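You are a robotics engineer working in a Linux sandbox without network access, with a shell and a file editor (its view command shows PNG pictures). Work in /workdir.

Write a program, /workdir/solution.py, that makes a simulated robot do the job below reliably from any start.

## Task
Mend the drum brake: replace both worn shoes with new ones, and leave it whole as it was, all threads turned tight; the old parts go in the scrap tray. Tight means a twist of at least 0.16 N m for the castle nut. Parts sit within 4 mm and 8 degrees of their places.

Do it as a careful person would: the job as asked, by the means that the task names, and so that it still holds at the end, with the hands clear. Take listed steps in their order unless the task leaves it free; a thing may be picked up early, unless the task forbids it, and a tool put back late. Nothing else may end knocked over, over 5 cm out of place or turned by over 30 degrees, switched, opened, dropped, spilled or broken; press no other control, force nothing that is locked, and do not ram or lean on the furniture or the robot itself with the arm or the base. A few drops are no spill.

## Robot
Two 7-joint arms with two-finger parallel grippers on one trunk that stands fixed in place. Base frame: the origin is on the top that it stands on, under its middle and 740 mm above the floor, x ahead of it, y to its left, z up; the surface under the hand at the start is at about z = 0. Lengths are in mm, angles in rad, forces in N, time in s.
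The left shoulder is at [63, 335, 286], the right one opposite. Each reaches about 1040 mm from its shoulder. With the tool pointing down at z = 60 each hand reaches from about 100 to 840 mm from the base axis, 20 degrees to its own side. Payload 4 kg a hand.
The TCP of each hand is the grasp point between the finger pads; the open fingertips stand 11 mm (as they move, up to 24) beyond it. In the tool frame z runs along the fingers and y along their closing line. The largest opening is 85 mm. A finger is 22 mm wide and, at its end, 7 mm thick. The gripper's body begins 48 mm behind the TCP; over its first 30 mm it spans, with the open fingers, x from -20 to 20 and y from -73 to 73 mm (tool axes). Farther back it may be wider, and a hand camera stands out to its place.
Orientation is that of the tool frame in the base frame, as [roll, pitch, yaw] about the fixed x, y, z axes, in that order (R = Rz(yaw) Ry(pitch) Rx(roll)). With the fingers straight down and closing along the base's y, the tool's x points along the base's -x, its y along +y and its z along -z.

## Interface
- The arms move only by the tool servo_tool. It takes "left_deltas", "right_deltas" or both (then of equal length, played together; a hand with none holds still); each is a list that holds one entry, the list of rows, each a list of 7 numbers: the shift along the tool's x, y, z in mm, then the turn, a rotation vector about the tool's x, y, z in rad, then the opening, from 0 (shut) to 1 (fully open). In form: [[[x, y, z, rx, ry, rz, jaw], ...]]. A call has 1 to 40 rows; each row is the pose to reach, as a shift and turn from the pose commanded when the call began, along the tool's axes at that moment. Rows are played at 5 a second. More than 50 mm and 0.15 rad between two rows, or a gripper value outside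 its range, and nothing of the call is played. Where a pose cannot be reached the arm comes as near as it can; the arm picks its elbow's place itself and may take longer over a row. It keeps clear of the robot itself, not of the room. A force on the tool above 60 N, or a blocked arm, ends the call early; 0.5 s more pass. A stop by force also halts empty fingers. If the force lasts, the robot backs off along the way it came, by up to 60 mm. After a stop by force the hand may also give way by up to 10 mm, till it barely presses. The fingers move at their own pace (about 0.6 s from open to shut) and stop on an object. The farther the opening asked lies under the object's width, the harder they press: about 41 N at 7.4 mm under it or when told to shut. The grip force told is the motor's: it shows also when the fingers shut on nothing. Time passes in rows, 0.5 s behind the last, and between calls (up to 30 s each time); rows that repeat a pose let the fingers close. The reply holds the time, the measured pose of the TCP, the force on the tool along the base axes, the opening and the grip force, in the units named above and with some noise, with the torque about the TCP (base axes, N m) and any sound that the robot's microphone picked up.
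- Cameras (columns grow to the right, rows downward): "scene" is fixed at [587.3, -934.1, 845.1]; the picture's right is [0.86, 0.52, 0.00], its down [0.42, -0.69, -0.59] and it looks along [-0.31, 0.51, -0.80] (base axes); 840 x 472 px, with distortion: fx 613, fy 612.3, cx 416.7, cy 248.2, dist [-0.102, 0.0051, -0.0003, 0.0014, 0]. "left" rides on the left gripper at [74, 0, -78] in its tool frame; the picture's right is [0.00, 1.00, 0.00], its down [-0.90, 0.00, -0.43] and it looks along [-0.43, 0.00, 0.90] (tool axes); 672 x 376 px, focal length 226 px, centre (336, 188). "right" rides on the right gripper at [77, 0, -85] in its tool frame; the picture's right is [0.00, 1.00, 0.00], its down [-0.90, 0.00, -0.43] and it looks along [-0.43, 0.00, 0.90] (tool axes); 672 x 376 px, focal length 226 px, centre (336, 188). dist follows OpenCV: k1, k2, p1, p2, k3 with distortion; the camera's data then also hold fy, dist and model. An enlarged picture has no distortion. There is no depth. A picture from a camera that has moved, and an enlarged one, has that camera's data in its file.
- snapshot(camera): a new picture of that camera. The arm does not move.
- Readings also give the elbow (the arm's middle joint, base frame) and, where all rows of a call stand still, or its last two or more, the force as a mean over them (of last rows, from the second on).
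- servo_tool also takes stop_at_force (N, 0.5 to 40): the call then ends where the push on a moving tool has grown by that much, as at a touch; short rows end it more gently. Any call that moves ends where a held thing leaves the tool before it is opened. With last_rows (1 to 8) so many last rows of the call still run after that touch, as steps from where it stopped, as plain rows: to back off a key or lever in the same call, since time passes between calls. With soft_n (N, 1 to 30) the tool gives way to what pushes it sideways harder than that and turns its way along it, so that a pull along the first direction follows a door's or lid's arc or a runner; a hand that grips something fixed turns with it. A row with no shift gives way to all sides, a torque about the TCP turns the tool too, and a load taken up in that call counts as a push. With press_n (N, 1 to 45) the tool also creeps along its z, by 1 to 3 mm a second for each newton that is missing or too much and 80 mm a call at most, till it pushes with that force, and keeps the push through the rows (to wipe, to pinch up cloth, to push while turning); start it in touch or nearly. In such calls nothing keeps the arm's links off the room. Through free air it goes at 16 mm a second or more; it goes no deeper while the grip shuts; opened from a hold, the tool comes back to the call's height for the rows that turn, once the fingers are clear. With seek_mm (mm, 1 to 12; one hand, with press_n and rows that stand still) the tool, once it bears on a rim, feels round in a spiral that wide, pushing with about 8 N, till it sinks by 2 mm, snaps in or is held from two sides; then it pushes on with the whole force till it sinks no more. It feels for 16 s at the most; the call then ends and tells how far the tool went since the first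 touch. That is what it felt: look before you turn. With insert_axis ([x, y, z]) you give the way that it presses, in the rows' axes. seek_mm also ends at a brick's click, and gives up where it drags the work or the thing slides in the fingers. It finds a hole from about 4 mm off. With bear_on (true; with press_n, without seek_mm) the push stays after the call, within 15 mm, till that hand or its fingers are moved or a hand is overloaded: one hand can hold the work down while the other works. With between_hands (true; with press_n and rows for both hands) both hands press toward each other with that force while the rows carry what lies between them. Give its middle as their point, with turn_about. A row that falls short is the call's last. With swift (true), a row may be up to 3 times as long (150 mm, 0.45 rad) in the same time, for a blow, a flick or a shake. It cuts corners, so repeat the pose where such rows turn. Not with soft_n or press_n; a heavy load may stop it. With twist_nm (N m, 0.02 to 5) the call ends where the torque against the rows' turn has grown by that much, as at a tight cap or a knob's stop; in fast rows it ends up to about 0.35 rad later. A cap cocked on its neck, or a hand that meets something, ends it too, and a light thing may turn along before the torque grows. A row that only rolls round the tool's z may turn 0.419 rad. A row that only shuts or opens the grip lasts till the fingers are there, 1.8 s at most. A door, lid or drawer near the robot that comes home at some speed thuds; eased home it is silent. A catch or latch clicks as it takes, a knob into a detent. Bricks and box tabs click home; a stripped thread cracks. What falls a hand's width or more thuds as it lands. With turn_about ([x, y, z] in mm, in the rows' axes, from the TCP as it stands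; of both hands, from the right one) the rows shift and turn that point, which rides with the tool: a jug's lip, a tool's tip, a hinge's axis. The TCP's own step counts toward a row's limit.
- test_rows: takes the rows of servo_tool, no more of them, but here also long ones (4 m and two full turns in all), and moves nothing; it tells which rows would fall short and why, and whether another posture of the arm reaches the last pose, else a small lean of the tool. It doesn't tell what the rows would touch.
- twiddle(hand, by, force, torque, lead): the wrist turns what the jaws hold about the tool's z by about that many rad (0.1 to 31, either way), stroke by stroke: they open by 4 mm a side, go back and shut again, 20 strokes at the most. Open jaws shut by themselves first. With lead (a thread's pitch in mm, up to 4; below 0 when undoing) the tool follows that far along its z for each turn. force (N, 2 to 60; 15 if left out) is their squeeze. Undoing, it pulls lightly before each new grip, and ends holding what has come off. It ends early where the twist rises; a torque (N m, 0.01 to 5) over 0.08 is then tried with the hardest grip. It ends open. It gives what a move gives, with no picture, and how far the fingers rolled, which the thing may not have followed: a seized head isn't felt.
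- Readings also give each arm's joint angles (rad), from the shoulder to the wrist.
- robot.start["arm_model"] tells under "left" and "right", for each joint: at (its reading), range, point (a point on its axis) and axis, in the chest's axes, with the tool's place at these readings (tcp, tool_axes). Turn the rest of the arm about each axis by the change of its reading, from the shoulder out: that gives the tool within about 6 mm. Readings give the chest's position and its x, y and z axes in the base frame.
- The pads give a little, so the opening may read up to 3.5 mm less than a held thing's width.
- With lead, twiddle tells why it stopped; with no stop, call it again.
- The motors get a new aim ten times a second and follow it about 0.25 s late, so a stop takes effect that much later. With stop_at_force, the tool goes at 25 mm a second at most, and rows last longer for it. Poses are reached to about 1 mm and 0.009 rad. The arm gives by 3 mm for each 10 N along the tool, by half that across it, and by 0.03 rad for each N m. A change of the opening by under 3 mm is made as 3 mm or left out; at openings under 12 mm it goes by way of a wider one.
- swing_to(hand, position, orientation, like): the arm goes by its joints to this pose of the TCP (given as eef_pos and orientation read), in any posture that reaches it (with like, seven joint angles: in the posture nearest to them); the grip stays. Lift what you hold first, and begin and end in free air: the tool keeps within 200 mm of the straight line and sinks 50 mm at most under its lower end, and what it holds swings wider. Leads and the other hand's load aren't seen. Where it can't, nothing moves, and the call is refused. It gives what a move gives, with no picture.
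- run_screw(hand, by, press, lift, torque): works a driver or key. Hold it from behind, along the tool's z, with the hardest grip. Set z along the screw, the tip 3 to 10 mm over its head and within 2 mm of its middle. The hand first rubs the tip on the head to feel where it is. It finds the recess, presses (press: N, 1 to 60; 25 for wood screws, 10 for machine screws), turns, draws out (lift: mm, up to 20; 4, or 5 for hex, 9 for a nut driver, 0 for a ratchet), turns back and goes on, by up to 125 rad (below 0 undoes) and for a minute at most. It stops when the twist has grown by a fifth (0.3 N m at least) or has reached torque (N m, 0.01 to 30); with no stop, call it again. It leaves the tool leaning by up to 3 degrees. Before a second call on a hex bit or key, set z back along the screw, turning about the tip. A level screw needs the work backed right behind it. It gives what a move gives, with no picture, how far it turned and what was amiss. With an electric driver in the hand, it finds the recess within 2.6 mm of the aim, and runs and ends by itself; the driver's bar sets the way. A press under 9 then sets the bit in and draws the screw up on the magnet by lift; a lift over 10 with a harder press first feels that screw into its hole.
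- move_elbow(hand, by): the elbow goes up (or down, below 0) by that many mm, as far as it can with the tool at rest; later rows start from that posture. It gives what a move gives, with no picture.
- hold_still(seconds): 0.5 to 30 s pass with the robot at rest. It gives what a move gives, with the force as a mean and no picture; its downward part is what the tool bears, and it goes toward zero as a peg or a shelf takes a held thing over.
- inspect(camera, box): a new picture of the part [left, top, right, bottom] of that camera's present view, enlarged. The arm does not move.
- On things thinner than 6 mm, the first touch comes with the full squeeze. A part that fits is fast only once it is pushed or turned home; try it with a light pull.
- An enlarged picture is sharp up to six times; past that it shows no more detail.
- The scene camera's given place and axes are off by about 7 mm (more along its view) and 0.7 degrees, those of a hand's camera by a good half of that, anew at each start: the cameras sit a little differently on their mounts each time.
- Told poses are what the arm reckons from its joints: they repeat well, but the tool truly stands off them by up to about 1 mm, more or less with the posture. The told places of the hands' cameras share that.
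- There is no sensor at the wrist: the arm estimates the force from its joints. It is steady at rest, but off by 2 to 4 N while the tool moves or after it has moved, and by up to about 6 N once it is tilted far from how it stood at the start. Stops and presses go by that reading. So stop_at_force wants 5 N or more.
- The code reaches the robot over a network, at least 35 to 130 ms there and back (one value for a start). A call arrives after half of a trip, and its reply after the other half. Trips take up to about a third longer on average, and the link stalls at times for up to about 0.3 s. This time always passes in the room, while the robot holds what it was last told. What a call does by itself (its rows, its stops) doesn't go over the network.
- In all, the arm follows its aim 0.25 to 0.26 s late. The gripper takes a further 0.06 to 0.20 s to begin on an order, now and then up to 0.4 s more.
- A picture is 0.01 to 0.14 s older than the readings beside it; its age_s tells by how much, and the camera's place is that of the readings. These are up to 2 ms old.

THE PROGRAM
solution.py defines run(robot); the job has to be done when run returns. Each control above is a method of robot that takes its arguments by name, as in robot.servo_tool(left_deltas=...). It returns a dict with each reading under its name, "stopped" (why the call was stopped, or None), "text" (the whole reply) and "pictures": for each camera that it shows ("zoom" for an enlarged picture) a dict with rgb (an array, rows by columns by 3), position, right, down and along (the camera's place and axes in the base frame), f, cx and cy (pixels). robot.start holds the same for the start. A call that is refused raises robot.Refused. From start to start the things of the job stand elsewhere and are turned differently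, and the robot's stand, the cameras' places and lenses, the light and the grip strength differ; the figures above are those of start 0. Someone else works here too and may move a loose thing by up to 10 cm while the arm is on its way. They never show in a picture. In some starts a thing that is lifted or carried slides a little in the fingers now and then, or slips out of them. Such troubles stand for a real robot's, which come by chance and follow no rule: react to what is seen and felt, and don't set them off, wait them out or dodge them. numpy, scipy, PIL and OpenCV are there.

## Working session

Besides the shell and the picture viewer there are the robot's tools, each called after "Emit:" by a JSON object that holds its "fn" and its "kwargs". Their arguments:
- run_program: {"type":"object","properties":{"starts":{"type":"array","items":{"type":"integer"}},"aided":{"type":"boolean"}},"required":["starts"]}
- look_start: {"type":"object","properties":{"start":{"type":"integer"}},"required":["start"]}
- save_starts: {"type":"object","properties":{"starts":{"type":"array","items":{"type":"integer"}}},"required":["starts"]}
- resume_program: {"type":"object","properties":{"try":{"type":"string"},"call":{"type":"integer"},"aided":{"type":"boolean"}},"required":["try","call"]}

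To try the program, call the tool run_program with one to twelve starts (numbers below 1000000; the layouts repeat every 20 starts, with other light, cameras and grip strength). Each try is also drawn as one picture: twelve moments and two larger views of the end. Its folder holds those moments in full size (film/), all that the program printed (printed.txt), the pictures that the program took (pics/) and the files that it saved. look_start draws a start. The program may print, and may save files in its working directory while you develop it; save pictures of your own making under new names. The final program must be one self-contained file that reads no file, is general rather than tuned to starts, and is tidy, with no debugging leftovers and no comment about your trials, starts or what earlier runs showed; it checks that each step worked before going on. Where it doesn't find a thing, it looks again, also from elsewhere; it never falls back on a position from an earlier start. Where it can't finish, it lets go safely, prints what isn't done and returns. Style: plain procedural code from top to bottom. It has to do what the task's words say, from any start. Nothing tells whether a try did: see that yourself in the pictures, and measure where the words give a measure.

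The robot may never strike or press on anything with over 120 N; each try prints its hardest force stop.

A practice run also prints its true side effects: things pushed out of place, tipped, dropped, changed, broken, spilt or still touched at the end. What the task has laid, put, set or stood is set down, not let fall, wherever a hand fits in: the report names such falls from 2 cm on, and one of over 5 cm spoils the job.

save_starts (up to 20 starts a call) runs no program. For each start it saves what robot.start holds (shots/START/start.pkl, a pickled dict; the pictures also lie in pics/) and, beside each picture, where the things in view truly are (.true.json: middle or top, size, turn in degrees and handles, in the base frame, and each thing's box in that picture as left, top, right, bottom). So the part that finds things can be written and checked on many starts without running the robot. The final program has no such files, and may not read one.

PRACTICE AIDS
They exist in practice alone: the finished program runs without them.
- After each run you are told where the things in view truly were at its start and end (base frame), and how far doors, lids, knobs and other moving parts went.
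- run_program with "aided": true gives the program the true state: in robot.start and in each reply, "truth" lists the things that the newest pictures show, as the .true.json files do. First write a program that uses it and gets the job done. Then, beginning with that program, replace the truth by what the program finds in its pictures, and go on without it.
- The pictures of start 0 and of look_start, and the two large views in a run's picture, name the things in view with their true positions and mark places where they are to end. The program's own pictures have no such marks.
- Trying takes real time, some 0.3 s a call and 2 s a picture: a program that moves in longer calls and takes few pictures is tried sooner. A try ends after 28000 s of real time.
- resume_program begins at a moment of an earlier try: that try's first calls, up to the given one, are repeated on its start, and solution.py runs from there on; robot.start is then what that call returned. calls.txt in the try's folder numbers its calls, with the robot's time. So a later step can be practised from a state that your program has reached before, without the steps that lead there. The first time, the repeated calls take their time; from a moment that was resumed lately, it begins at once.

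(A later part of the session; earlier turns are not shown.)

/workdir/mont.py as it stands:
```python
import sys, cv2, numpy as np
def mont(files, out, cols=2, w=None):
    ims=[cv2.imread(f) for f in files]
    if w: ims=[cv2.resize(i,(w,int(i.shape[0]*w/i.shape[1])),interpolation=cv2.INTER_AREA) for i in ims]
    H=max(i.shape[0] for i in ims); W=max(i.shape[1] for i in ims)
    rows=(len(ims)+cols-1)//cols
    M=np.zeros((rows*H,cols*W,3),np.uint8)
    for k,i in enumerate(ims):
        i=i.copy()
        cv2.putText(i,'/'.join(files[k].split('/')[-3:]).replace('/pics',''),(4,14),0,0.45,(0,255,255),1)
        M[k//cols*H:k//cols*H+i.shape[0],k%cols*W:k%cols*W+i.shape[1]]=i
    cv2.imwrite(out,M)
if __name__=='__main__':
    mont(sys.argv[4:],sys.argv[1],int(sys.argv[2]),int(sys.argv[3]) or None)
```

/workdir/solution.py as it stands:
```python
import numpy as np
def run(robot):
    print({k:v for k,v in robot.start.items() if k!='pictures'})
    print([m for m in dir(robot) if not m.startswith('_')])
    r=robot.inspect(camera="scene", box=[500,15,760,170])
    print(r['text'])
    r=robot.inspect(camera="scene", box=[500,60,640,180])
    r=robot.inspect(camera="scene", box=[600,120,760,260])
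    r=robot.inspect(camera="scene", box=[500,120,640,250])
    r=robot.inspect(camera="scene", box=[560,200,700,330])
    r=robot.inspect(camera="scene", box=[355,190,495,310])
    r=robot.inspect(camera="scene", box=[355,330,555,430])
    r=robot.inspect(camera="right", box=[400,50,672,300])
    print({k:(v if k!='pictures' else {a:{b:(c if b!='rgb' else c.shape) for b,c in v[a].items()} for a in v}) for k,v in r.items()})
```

View /workdir/tmp/a.png

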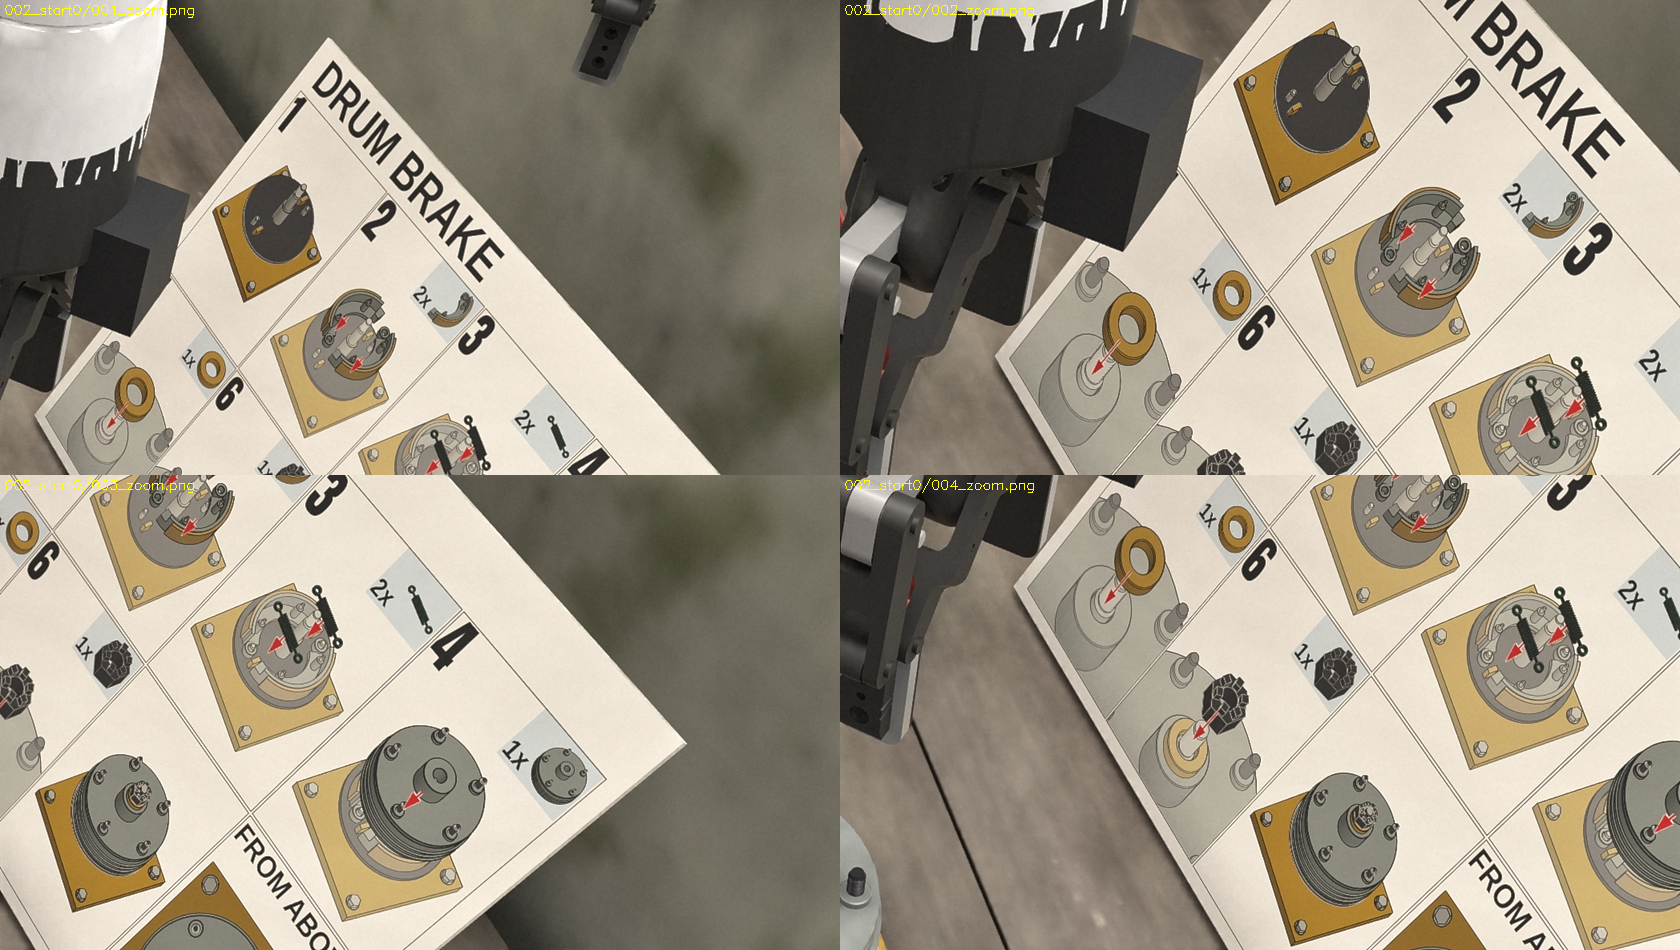

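View /workdir/tmp/b.png

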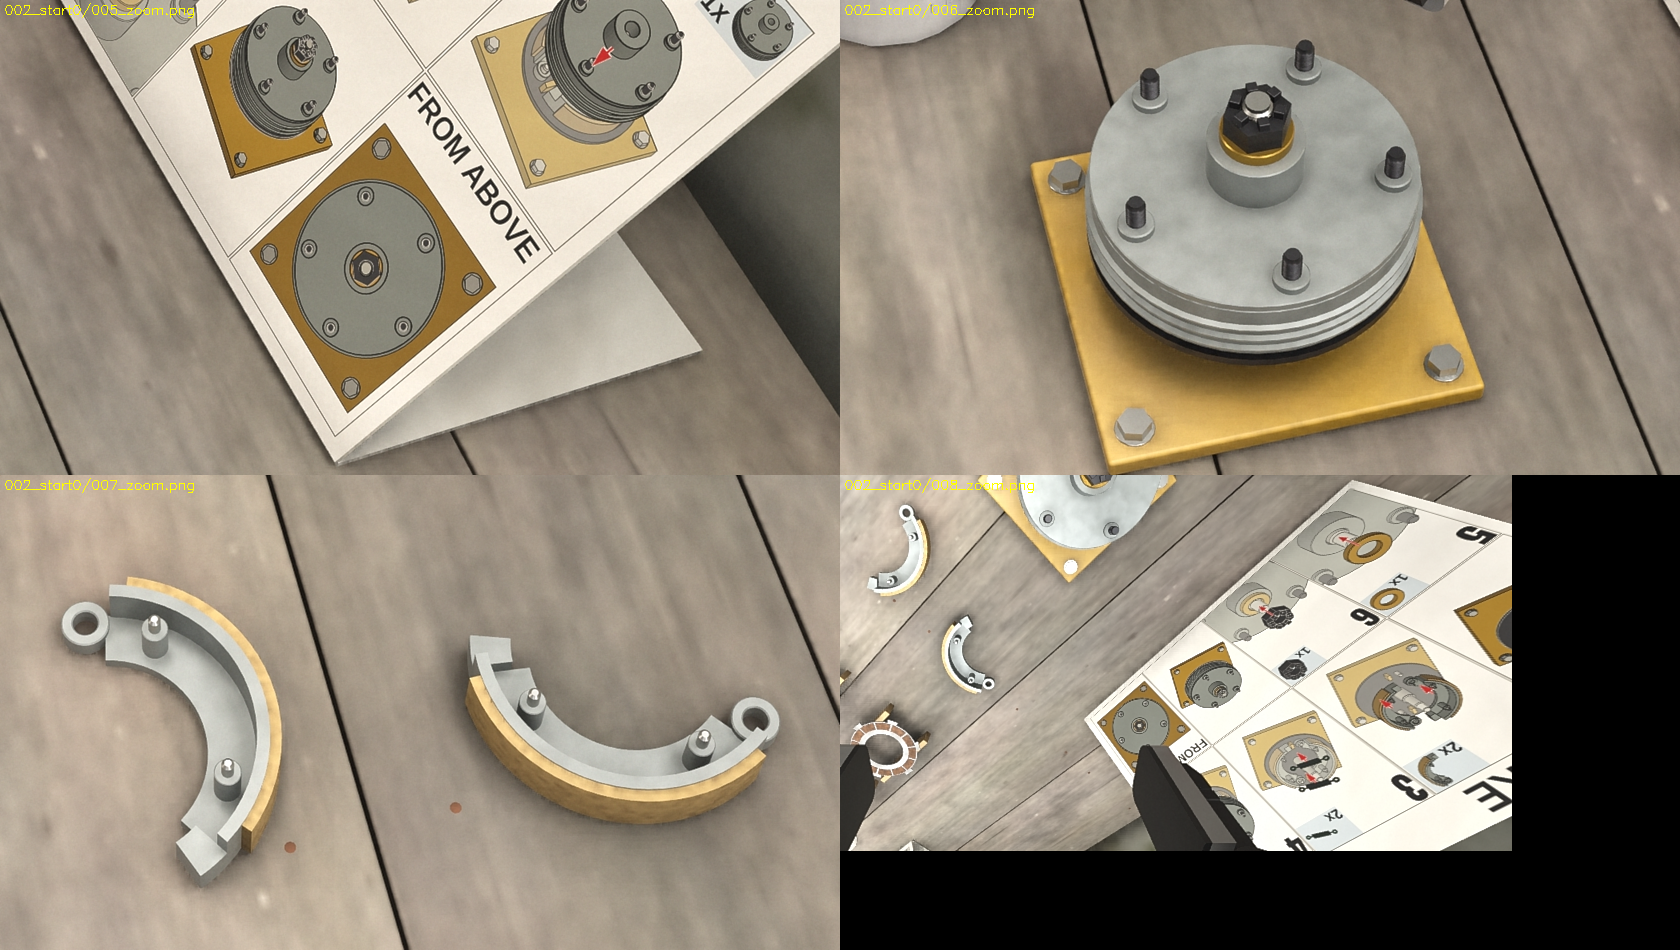

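```bash
cd /workdir; python3 mont.py tmp/a.png 3 630 shots/{0,1,2,3,4,5,6,7,8}/pics/000_scene.png; python3 mont.py tmp/b.png 3 630 shots/{9,10,11,12,13,14,15,16,17,18,19}/pics/000_scene.png; python3 - <<'EOF'
import pickle
for i in range(20):
    s=pickle.load(open(f'shots/{i}/start.pkl','rb'))
    print(i,s['left_eef_pos'],s['right_eef_pos'],s['right_orientation'],s['chest position'],s['right_joint angles'], s['pictures']['scene']['position'], s['pictures']['scene']['f'], s['pictures']['right']['f'])
print(s['pictures']['scene'].keys(), s['pictures']['right'].keys())
EOF
```

```text
0 [543.4, -2.3, 348.2] [409.3, -474.8, 379.6] [-3.141, 0.0, 3.142] [-0.1, 0.1, 285.8] [0.443, 0.216, 1.073, 1.484, -0.19, 1.553, -2.52] [ 587.3 -934.1  845.1] 613.0 226.1
1 [459.2, -27.7, 395.1] [423.6, -532.8, 330.3] [-3.142, 0.0, 3.141] [0.1, -0.1, 286.1] [-0.113, 0.269, 0.536, 1.501, -0.138, 1.41, -2.487] [  217.5 -1086.5   726.3] 601.3 226.1
2 [455.0, -67.5, 388.8] [315.7, -333.9, 412.5] [-3.141, 0.0, 3.142] [0.1, 0.1, 285.8] [1.429, -0.4, 0.925, 1.67, 0.319, 1.712, 2.644] [ 529.5 -891.7  804.1] 580.9 226.1
3 [459.0, -32.9, 375.9] [382.0, -499.8, 340.0] [-3.14, -0.004, -3.14] [0.0, 0.1, 285.9] [-0.077, 0.129, 0.476, 1.625, -0.058, 1.403, -2.581] [  578.1 -1041.9   698.9] 613.0 226.1
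4 [539.1, -67.8, 328.1] [408.9, -476.5, 398.7] [-3.14, 0.002, -3.141] [0.1, 0.0, 285.8] [0.133, 0.161, 0.656, 1.417, -0.098, 1.595, -2.627] [  932.7 -1198.1   980.7] 613.0 226.1
5 [451.8, -83.5, 324.2] [467.0, -493.6, 352.1] [-3.14, 0.002, -3.14] [-0.1, -0.1, 285.8] [0.209, 0.37, 0.895, 1.375, -0.286, 1.529, -2.478] [ 382.6 -951.5  864. ] 613.0 226.1
6 [542.4, -31.8, 317.8] [366.6, -532.9, 393.0] [-3.142, 0.0, 3.142] [-0.1, -0.1, 285.8] [-0.206, 0.126, 0.45, 1.459, -0.054, 1.571, -2.489] [ 420.2 -984.3  768. ] 613.0 226.1
7 [458.8, -32.4, 369.1] [398.1, -557.8, 314.5] [3.142, 0.002, -3.141] [-0.0, -0.1, 285.9] [-0.255, 0.248, 0.445, 1.567, -0.11, 1.349, -2.429] [  606.7 -1125.1   845.8] 542.0 226.1
8 [459.8, -5.6, 413.4] [433.7, -452.7, 378.2] [3.141, 0.002, -3.141] [-0.2, -0.0, 285.7] [0.501, 0.279, 1.122, 1.445, -0.251, 1.573, -2.538] [  489.3 -1107.3  1194.9] 613.0 226.1
9 [459.1, -36.1, 412.7] [400.9, -558.1, 369.2] [-3.141, 0.0, 3.142] [0.0, -0.2, 285.8] [-0.227, 0.239, 0.489, 1.405, -0.112, 1.525, -2.433] [  619.6 -1127.6   580.2] 539.2 226.1
10 [453.0, -77.0, 353.0] [358.5, -514.0, 347.1] [3.14, 0.0, -3.142] [0.2, 0.1, 285.8] [-0.145, 0.093, 0.461, 1.641, -0.042, 1.421, -2.532] [  624.5 -1326.9   831.5] 613.0 226.1
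11 [369.8, -72.9, 327.2] [394.1, -488.2, 400.6] [3.141, 0.0, 3.142] [0.2, 0.1, 285.8] [0.086, 0.136, 0.634, 1.433, -0.08, 1.597, -2.599] [ 246.2 -875.3  889.3] 548.7 226.1
12 [542.2, -36.2, 309.6] [345.3, -524.4, 399.6] [-3.141, 0.002, -3.141] [0.1, 0.2, 285.8] [-0.328, 0.066, 0.3, 1.496, -0.019, 1.581, -2.515] [  368.9 -1039.3   711.6] 568.1 226.1
13 [536.6, -84.3, 316.5] [427.8, -501.3, 357.1] [-3.14, 0.0, -3.142] [0.0, -0.1, 285.9] [0.19, 0.265, 0.846, 1.466, -0.197, 1.496, -2.491] [  596.3 -1506.1  1295. ] 613.0 226.1
14 [540.4, -57.7, 283.3] [398.9, -484.4, 370.1] [3.142, 0.0, -3.141] [-0.0, 0.1, 285.8] [0.108, 0.148, 0.646, 1.52, -0.087, 1.503, -2.604] [  560.9 -1024.    799.6] 584.2 226.1
15 [459.7, -6.6, 404.5] [374.9, -538.3, 387.8] [3.141, 0.0, 3.142] [-0.0, 0.0, 285.8] [-0.223, 0.15, 0.443, 1.447, -0.065, 1.559, -2.478] [ 140.2 -956.9  818.4] 457.8 226.1
16 [457.8, -44.6, 374.3] [396.9, -507.5, 332.8] [-3.141, 0.0, -3.14] [-0.1, -0.1, 285.7] [-0.094, 0.175, 0.48, 1.599, -0.082, 1.388, -2.559] [ 499.9 -955.   780.3] 613.0 226.1
17 [376.2, -2.0, 313.5] [412.7, -626.3, 325.2] [3.14, 0.0, 3.14] [0.2, -0.0, 285.7] [-0.48, 0.368, 0.335, 1.358, -0.12, 1.438, -2.334] [  505.  -1122.6   451.8] 542.0 226.1
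18 [455.6, -60.9, 396.8] [377.2, -499.8, 399.1] [3.14, 0.0, -3.14] [-0.1, 0.1, 285.7] [0.026, 0.11, 0.604, 1.464, -0.063, 1.588, -2.566] [ 127.4 -989.6  808.3] 535.4 226.1
19 [456.6, -54.4, 364.2] [165.1, -653.8, 313.6] [3.141, 0.0, -3.142] [-0.0, -0.2, 285.7] [-1.719, 0.115, -0.511, 1.733, 0.058, 1.309, -1.946] [  409.7 -1110.6   643.2] 532.3 226.1
dict_keys(['position', 'right', 'down', 'along', 'f', 'cx', 'cy', 'fy', 'dist', 'model', 'age_s', 'rgb']) dict_keys(['position', 'right', 'down', 'along', 'f', 'cx', 'cy', 'age_s', 'rgb'])
```

View /workdir/tmp/a.png

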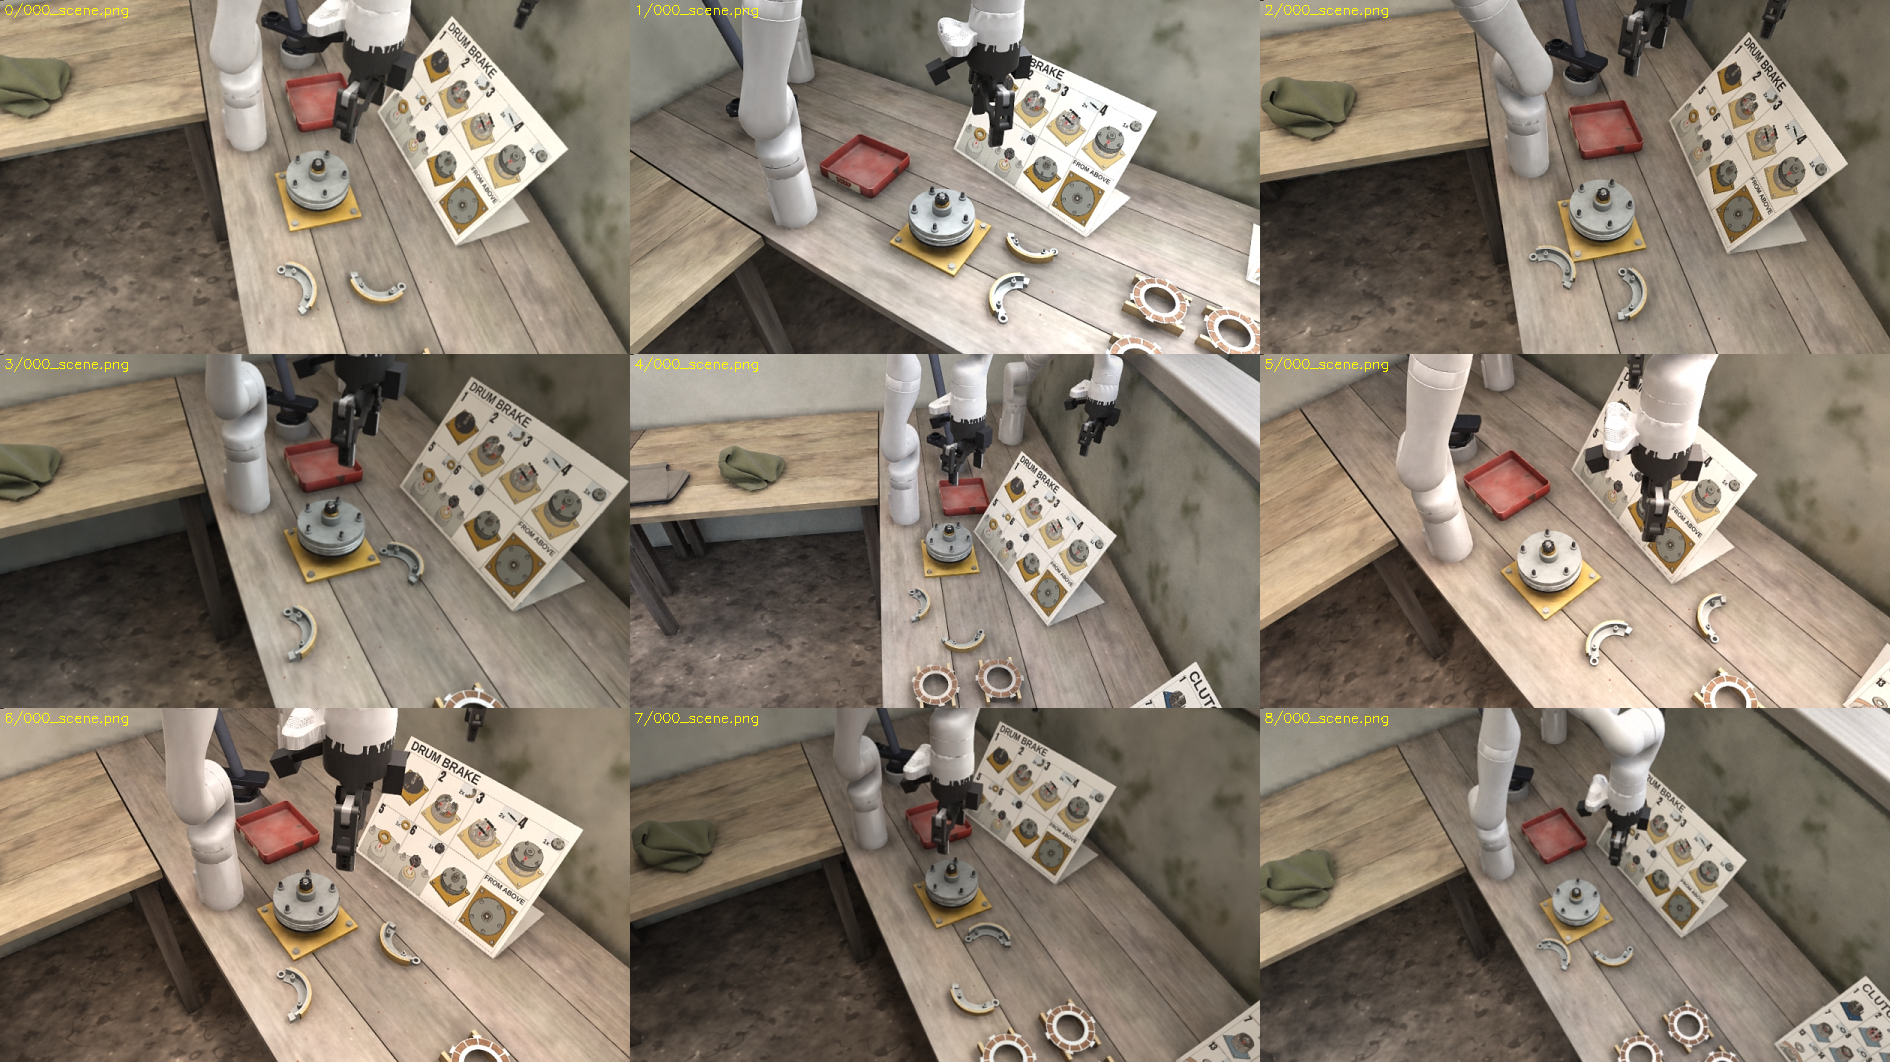

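View /workdir/tmp/b.png

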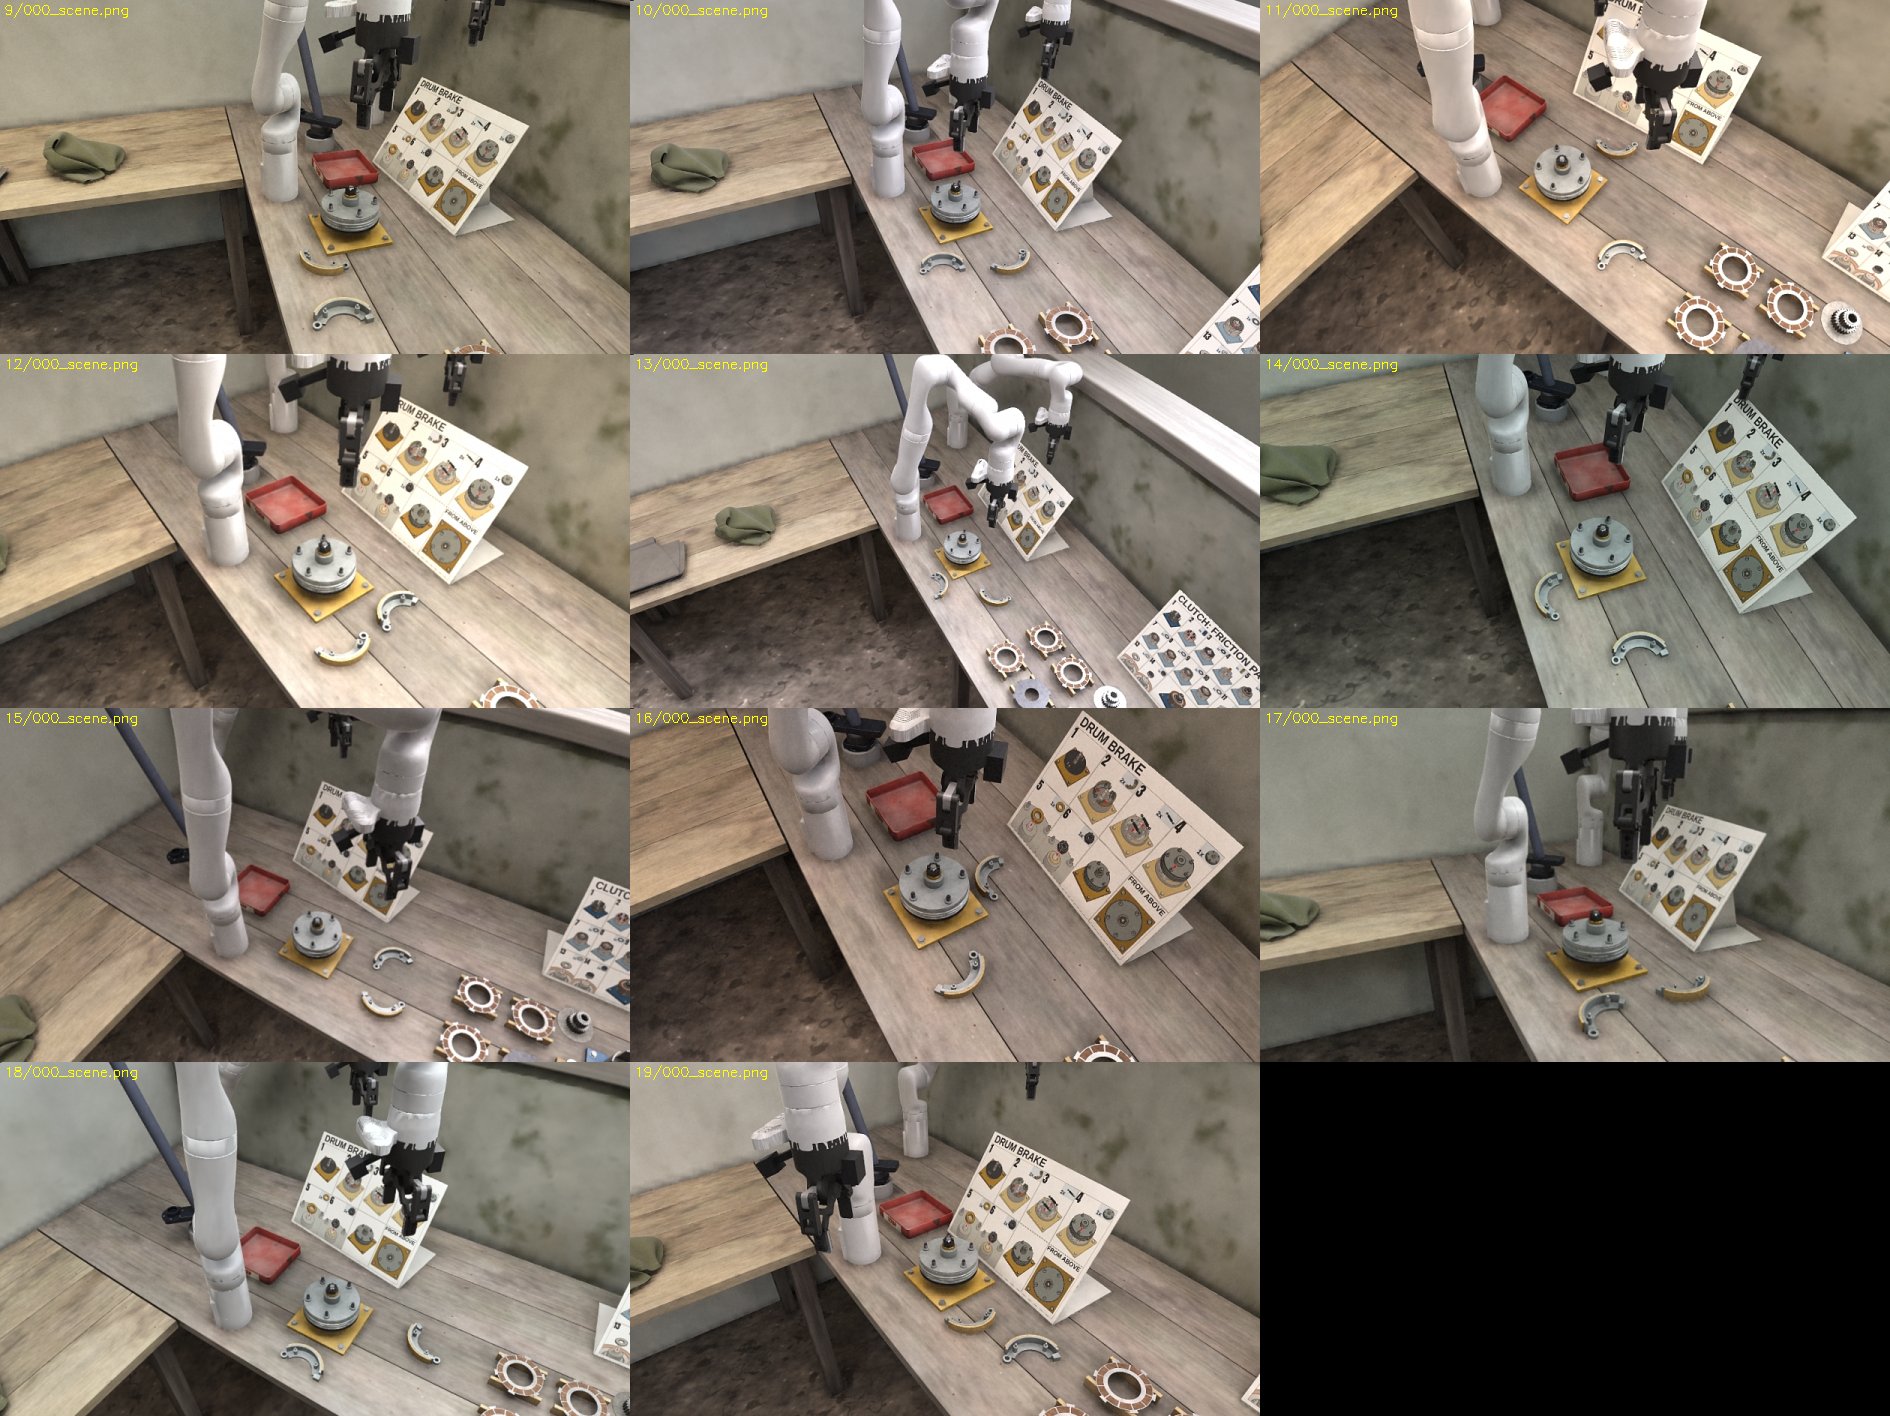

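```bash
cd /workdir; mkdir -p dev; cat > dev/base.py <<'EOF'
import math
import numpy as np
import cv2
from scipy.spatial.transform import Rotation as Rot

S = {}
def note(r):
    if 'right_eef_pos' in r:
        S['r'] = r
        S['p'] = np.array(r['right_eef_pos'], float)
        S['R'] = Rot.from_euler('xyz', r['right_orientation']).as_matrix()
    return r
def down(yaw, pitch=0.0):
    """fingers down; the camera looks along heading yaw; pitch tips the fingers back toward the camera"""
    return Rot.from_euler('z', yaw).as_matrix() @ np.diag([-1.0, 1.0, -1.0]) @ Rot.from_euler('y', pitch).as_matrix()
def rows_to(p, R, jaw, step=40.0, turn=0.14, p0=None, R0=None):
    p0 = S['p'] if p0 is None else p0
    R0 = S['R'] if R0 is None else R0
    d = R0.T @ (np.asarray(p, float) - p0)
    w = Rot.from_matrix(R0.T @ R).as_rotvec()
    n = max(1, math.ceil(np.linalg.norm(d) / step), math.ceil(np.linalg.norm(w) / turn))
    return [[*map(float, d * k / n), *map(float, w * k / n), float(jaw)] for k in range(1, n + 1)]
def go(p, R=None, jaw=None, step=40.0, turn=0.14, hold=1, **kw):
    R = S['R'] if R is None else R
    if jaw is not None: S['jaw'] = jaw
    rows = rows_to(p, R, S['jaw'], step, turn)
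    rows += [rows[-1]] * hold
    r = note(S['robot'].servo_tool(right_deltas=[rows[:40]], **kw))
    return r
def show(tag, r=None):
    r = r or S['r']
    print(tag, 't', r.get('clock'), 'p', r['right_eef_pos'], 'o', r['right_orientation'], 'F', r['right_ft_force'], 'M', r['right_moment'], 'w', r['right_width'], 'g', r['right_grip_force'], 'stop', r['stopped'])
    extra = [l for l in r['text'].split('\n') if not l.startswith(('left_', 'right_', 'clock', 'chest'))]
    if extra: print('    ', extra)
def zoom_at(P, half, cam='right'):
    """enlarged picture about base point P"""
    R, p = S['R'], S['p']
    c = p + R @ np.array([77, 0, -85.0])
    al = R @ np.array([-0.4305, 0, 0.9026]); dn = R @ np.array([-0.9026, 0, -0.4305]); rt = R[:, 1]
    v = np.asarray(P, float) - c
    u = 336 + 226.1 * (v @ rt) / (v @ al); w = 188 + 226.1 * (v @ dn) / (v @ al)
    h = 226.1 * half / (v @ al)
    box = [max(0, u - h * 672 / 376), max(0, w - h), min(672, u + h * 672 / 376), min(376, w + h)]
    return S['robot'].inspect(camera=cam, box=[int(round(b)) for b in box])
def begin(robot):
    S['robot'] = robot
    note(robot.start)
    S['jaw'] = min(1.0, robot.start['right_width'] / 85.0)
EOF
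cat > dev/e1.py <<'EOF'
def run(robot):
    begin(robot)
    C = np.array([297, -396, 0.0])
    r = go(C + [0, 0, 190], down(0)); show('a'); print(r['text']); print(r['pictures'].keys())
    r = go(C + [0, 0, 190], down(0)); show('a2')
    r = robot.snapshot(camera='right'); print(r['text'], r.keys())
    zoom_at(C + [0, 0, 110], 30)
    go(C + [0, 0, 160], down(0)); show('b')
    zoom_at(C + [0, 0, 110], 20)
    go([381, -604, 160], down(0)); show('c')
    go([381+20, -604, 70], down(0, 0.2)); show('c')
    zoom_at([381, -604, 14], 65)
    go([381+70, -604, 100], down(0, 0.445)); show('c')
    zoom_at([381, -604, 14], 65)
    go([400, -400, 300], down(0)); show('d')
    go([420, -300, 250], down(math.radians(49), -0.6)); show('d')
    robot.snapshot(camera='right')
    for box in ([100,0,340,135],[330,0,570,135],[100,120,340,255],[330,120,570,255]):
        robot.inspect(camera='right', box=box)
EOF
cat dev/base.py dev/e1.py > solution.py
```

```text
(no output)
```

Emit:
{"fn": "run_program", "kwargs": {"starts": [0]}}

```text
start 0: the program ran to its end; ended at 14 s after 18 calls; force stops 0; side effects: none; picture: runs/003_start0/film.png
truly, at the start (base frame, mm): new brake shoe middle [514.0, -534.0, 14.0], turned -74.0 degrees; new brake shoe middle [381.0, -604.0, 14.0], turned 57.0 degrees; brake drum middle [297.0, -396.0, 74.0], turned -45.0 degrees; thick brass washer middle [297.0, -396.0, 104.0], turned -45.0 degrees; castle nut middle [297.0, -396.0, 114.0], turned -45.0 degrees; scrap tray top [159.0, -138.0, 4.0], turned -45.0 degrees; leaflet middle [519.0, -147.0, 133.0], turned -41.0 degrees
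truly, at the end (base frame, mm): new brake shoe middle [514.0, -534.0, 14.0], turned -74.0 degrees; new brake shoe middle [381.0, -604.0, 14.0], turned 57.0 degrees; brake drum middle [297.0, -396.0, 74.0], turned -45.0 degrees; thick brass washer middle [297.0, -396.0, 104.0], turned -45.0 degrees; castle nut middle [297.0, -396.0, 114.0], turned -45.0 degrees; scrap tray top [159.0, -138.0, 4.0], turned -45.0 degrees; leaflet middle [519.0, -147.0, 133.0], turned -41.0 degrees; scrap tray middle [159.0, -138.0, 18.0], turned -45.0 degrees
a t 2.0 p [297.4, -395.7, 189.9] o [-3.141, 0.0, 3.142] F [1.2, 0.4, 0.2] M [-0.02, 0.05, -0.06] w 85.3 g 0.0 stop None
     ["right joints allow a turn about the tool's z of: [0.175, -5.76]"]
clock: 2.0
left_eef_pos: [543.3, -2.3, 348.3]
left_orientation: [-3.142, 0.0, -3.141]
left_ft_force: [0.1, 0.0, 0.0]
left_moment: [0.01, 0.01, 0.01]
left_width: 85.3
left_grip_force: 0.1
left_joint angles: [0.538, 0.728, -0.19, 0.67, 0.129, 1.751, 2.484]
left_elbow: [302.9, 192.0, 601.0]
right_eef_pos: [297.4, -395.7, 189.9]
right_orientation: [-3.141, 0.0, 3.142]
right_ft_force: [1.2, 0.4, 0.2]
right_moment: [-0.02, 0.05, -0.06]
right_width: 85.3
right_grip_force: 0.0
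right_joint angles: [0.658, 0.0, 0.955, 2.29, 0.0, 0.85, -2.847]
right_elbow: [68.9, -332.9, 707.1]
right joints allow a turn about the tool's z of: [0.175, -5.76]
chest position: [-0.1, 0.1, 285.8]
chest axes: [[1.0, 0.0, 0.0], [0.0, 1.0, 0.0], [0.0, 0.0, 1.0]]
dict_keys([])
a2 t 2.9 p [296.4, -396.4, 189.9] o [-3.141, 0.0, 3.142] F [1.2, 0.3, -0.1] M [-0.02, 0.08, -0.01] w 85.3 g 0.1 stop None
     ["right joints allow a turn about the tool's z of: [0.175, -6.283]"]
taken dict_keys(['stopped', 'text', 'taken', 'pictures'])
b t 4.0 p [297.4, -395.7, 160.1] o [-3.141, 0.0, 3.14] F [1.5, 1.6, 0.5] M [-0.21, 0.13, -0.08] w 85.3 g 0.1 stop None
     ["right joints allow a turn about the tool's z of: [1.92, -5.76]"]
c t 6.0 p [380.6, -604.3, 159.5] o [3.14, 0.0, 3.142] F [0.0, 0.2, 1.2] M [0.04, -0.12, -0.08] w 85.3 g 0.1 stop None
     ["right joints allow a turn about the tool's z of: [1.745, -6.283]"]
c t 7.3 p [401.4, -603.9, 69.5] o [-3.14, -0.197, 3.14] F [0.3, -0.5, 1.2] M [0.33, 0.07, -0.04] w 85.3 g 0.1 stop None
     ["right joints allow a turn about the tool's z of: [1.571, -6.283]"]
c t 8.5 p [451.0, -603.9, 100.1] o [3.138, -0.445, -3.14] F [-0.3, 1.1, -0.2] M [-0.28, -0.34, -0.06] w 85.3 g 0.0 stop None
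     ["right joints allow a turn about the tool's z of: [1.222, -6.283]"]
d t 10.9 p [399.5, -399.9, 299.8] o [-3.138, 0.0, -3.138] F [0.0, 0.0, 0.0] M [0.12, -0.1, -0.16] w 85.3 g 0.1 stop None
     ["right joints allow a turn about the tool's z of: [0.175, -5.934]"]
d t 13.5 p [421.1, -299.9, 250.9] o [3.137, 0.6, -2.29] F [0.1, 0.6, 1.0] M [-0.45, -0.05, -0.04] w 85.3 g 0.1 stop None
     ["right joints allow a turn about the tool's z of: [1.745, -4.363]"]
```

```bash
cd /workdir; ls runs/003_start0/pics/*.png; python3 mont.py tmp/a.png 2 0 $(ls runs/003_start0/pics/*.png | tail -n +4 | head -5);  python3 mont.py tmp/b.png 2 0 $(ls runs/003_start0/pics/*.png | tail -n 5)
```

```text
runs/003_start0/pics/000_left.png
runs/003_start0/pics/000_right.png
runs/003_start0/pics/000_scene.png
runs/003_start0/pics/003_right.png
runs/003_start0/pics/004_zoom.png
runs/003_start0/pics/006_zoom.png
runs/003_start0/pics/010_zoom.png
runs/003_start0/pics/012_zoom.png
runs/003_start0/pics/016_right.png
runs/003_start0/pics/017_zoom.png
runs/003_start0/pics/018_zoom.png
runs/003_start0/pics/019_zoom.png
runs/003_start0/pics/020_zoom.png
```

View /workdir/tmp/a.png

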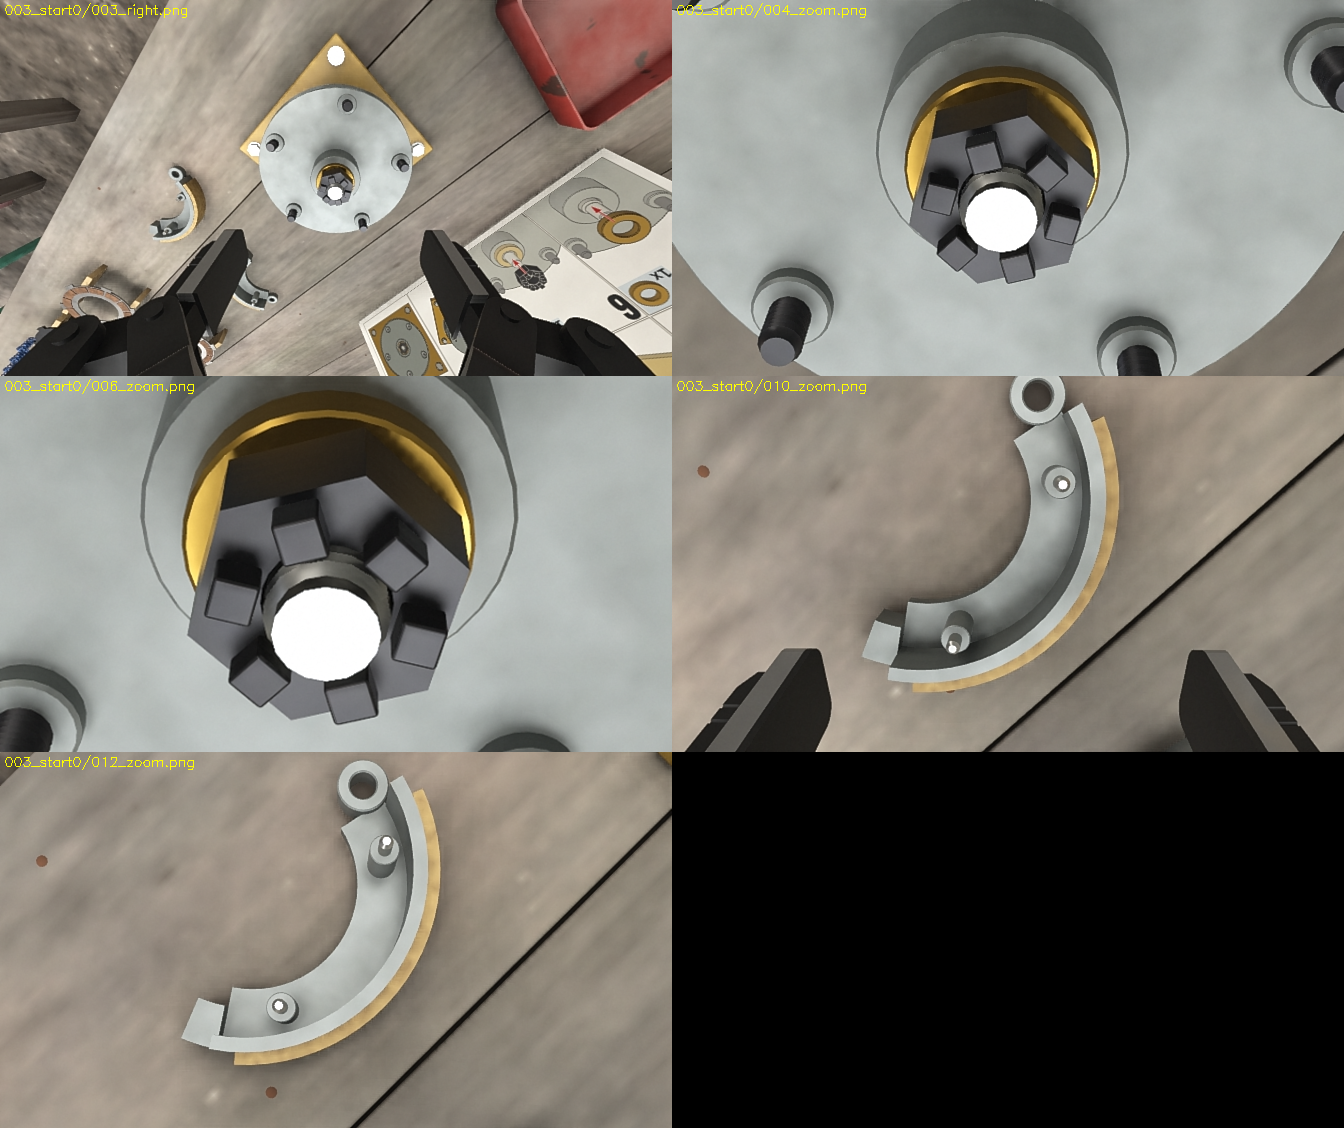

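View /workdir/tmp/b.png

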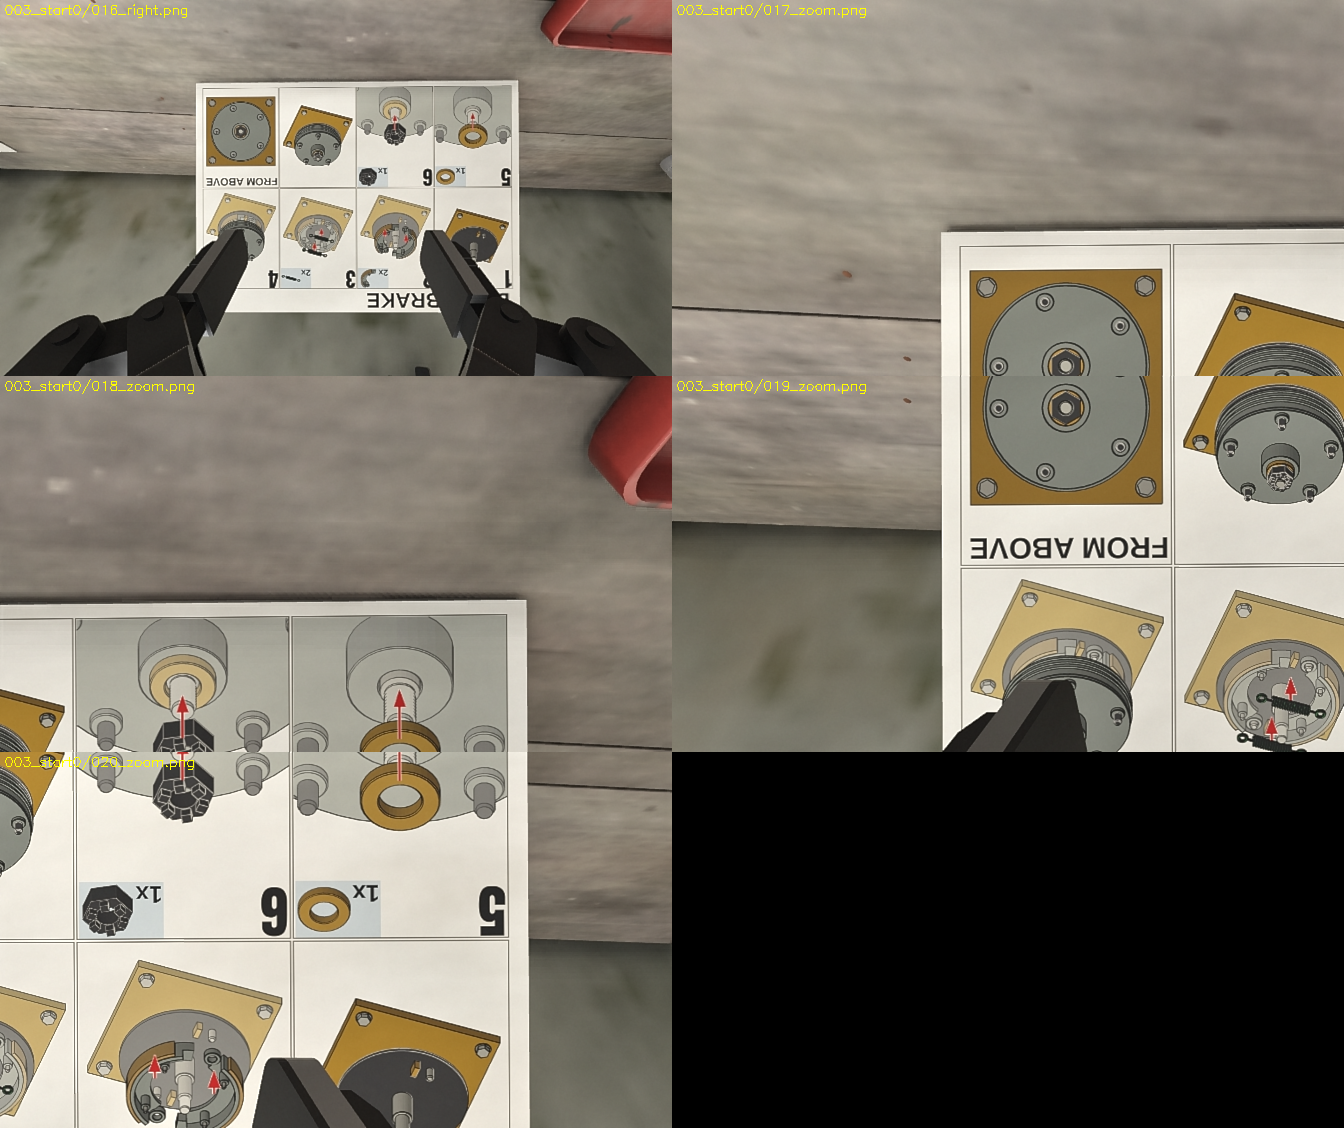

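```bash
cd /workdir; cat > dev/e2.py <<'EOF'
def tr(r, *names):
    for t in r.get('truth', []):
        if any(n in t['name'] for n in names): print('      T', t)
def run(robot):
    begin(robot)
    C = np.array([297, -396, 0.0])
    go(C + [0, 0, 190], down(math.radians(165)), jaw=0.5); show('a')
    go(C + [0, 0, 160]); show('a')
    go(C + [0, 0, 132], step=10, stop_at_force=10); show('b')
    tr(zoom_at(C + [0, 0, 110], 30), 'nut')
    for i in range(4):
        r = note(robot.twiddle(hand='right', by=-31, force=25, lead=-1.5, torque=1.0)); show('tw')
        tr(zoom_at(C + [0, 0, 110], 30), 'nut')
        if r['right_grip_force'] > 5: break
EOF
cat dev/base.py dev/e2.py > solution.py
```

```text
(no output)
```

Emit:
{"fn": "run_program", "kwargs": {"starts": [0], "aided": true}}

```text
start 0: the program ran to its end; ended at 218 s after 10 calls; force stops 0; side effects: br nut is still touched; picture: runs/004_start0/film.png
truly, at the start (base frame, mm): new brake shoe middle [514.0, -534.0, 14.0], turned -74.0 degrees; new brake shoe middle [381.0, -604.0, 14.0], turned 57.0 degrees; brake drum middle [297.0, -396.0, 74.0], turned -45.0 degrees; thick brass washer middle [297.0, -396.0, 104.0], turned -45.0 degrees; castle nut middle [297.0, -396.0, 114.0], turned -45.0 degrees; scrap tray top [159.0, -138.0, 4.0], turned -45.0 degrees; leaflet middle [519.0, -147.0, 133.0], turned -41.0 degrees
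truly, at the end (base frame, mm): new brake shoe middle [514.0, -534.0, 14.0], turned -74.0 degrees; new brake shoe middle [381.0, -604.0, 14.0], turned 57.0 degrees; brake drum middle [297.0, -396.0, 74.0], turned -45.0 degrees; thick brass washer middle [297.0, -396.0, 104.0], turned -45.0 degrees; castle nut middle [297.0, -396.0, 129.0], turned 115.0 degrees; leaflet middle [519.0, -147.0, 133.0], turned -41.0 degrees; scrap tray middle [159.0, -138.0, 18.0], turned -45.0 degrees
a t 5.0 p [297.0, -396.4, 190.1] o [-3.14, 0.0, -0.264] F [1.0, 0.0, 1.9] M [0.06, 0.07, 0.04] w 42.5 g 0.1 stop None
     ["right joints allow a turn about the tool's z of: [2.967, -2.967]"]
a t 5.9 p [296.5, -395.7, 159.5] o [-3.14, 0.002, -0.264] F [0.2, -0.4, 1.8] M [0.16, -0.12, -0.07] w 42.5 g 0.1 stop None
     ["right joints allow a turn about the tool's z of: [4.887, -2.967]"]
b t 7.8 p [297.8, -395.6, 132.2] o [-3.14, 0.0, -0.264] F [0.0, -0.6, 2.2] M [0.21, 0.08, -0.05] w 42.5 g 0.1 stop None
     ["right joints allow a turn about the tool's z of: [4.887, -2.967]"]
      T {'name': 'castle nut', 'centre': [297.0, -396.0, 114.0], 'size': [24.0, 28.0, 15.0], 'yaw': -45.0, 'tilt': 0, 'foot_top_z': [107.0, 122.0]}
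tw t 82.9 p [297.3, -396.2, 136.0] o [-3.133, 0.002, 2.349] F [-1.2, 0.5, 0.2] M [0.23, -0.17, 0.02] w 36.0 g 0.1 stop None
     ['fingers rolled: -15.184', 'strokes: 6']
      T {'name': 'castle nut', 'centre': [297.0, -396.0, 118.0], 'size': [24.0, 28.0, 15.0], 'yaw': 105.0, 'tilt': 0, 'foot_top_z': [111.0, 126.0]}
tw t 151.4 p [297.2, -396.5, 138.4] o [3.138, 0.014, 2.529] F [0.6, 1.1, -0.3] M [-0.21, -0.12, -0.12] w 36.0 g 0.2 stop None
     ['fingers rolled: -12.741', 'strokes: 5']
      T {'name': 'castle nut', 'centre': [297.0, -396.0, 121.0], 'size': [24.0, 28.0, 15.0], 'yaw': 115.0, 'tilt': 0, 'foot_top_z': [114.0, 129.0]}
tw t 218.2 p [296.7, -395.5, 146.1] o [3.133, 0.007, 2.527] F [1.1, 0.2, -0.6] M [-0.03, 0.28, -0.05] w 24.1 g 41.0 stop it has come off its thread and is still held
     ['fingers rolled: -12.566', 'strokes: 5', 'stopped: it has come off its thread and is still held']
      T {'name': 'castle nut', 'centre': [297.0, -396.0, 129.0], 'size': [24.0, 28.0, 15.0], 'yaw': 115.0, 'tilt': 2, 'foot_top_z': [121.0, 137.0]}
```

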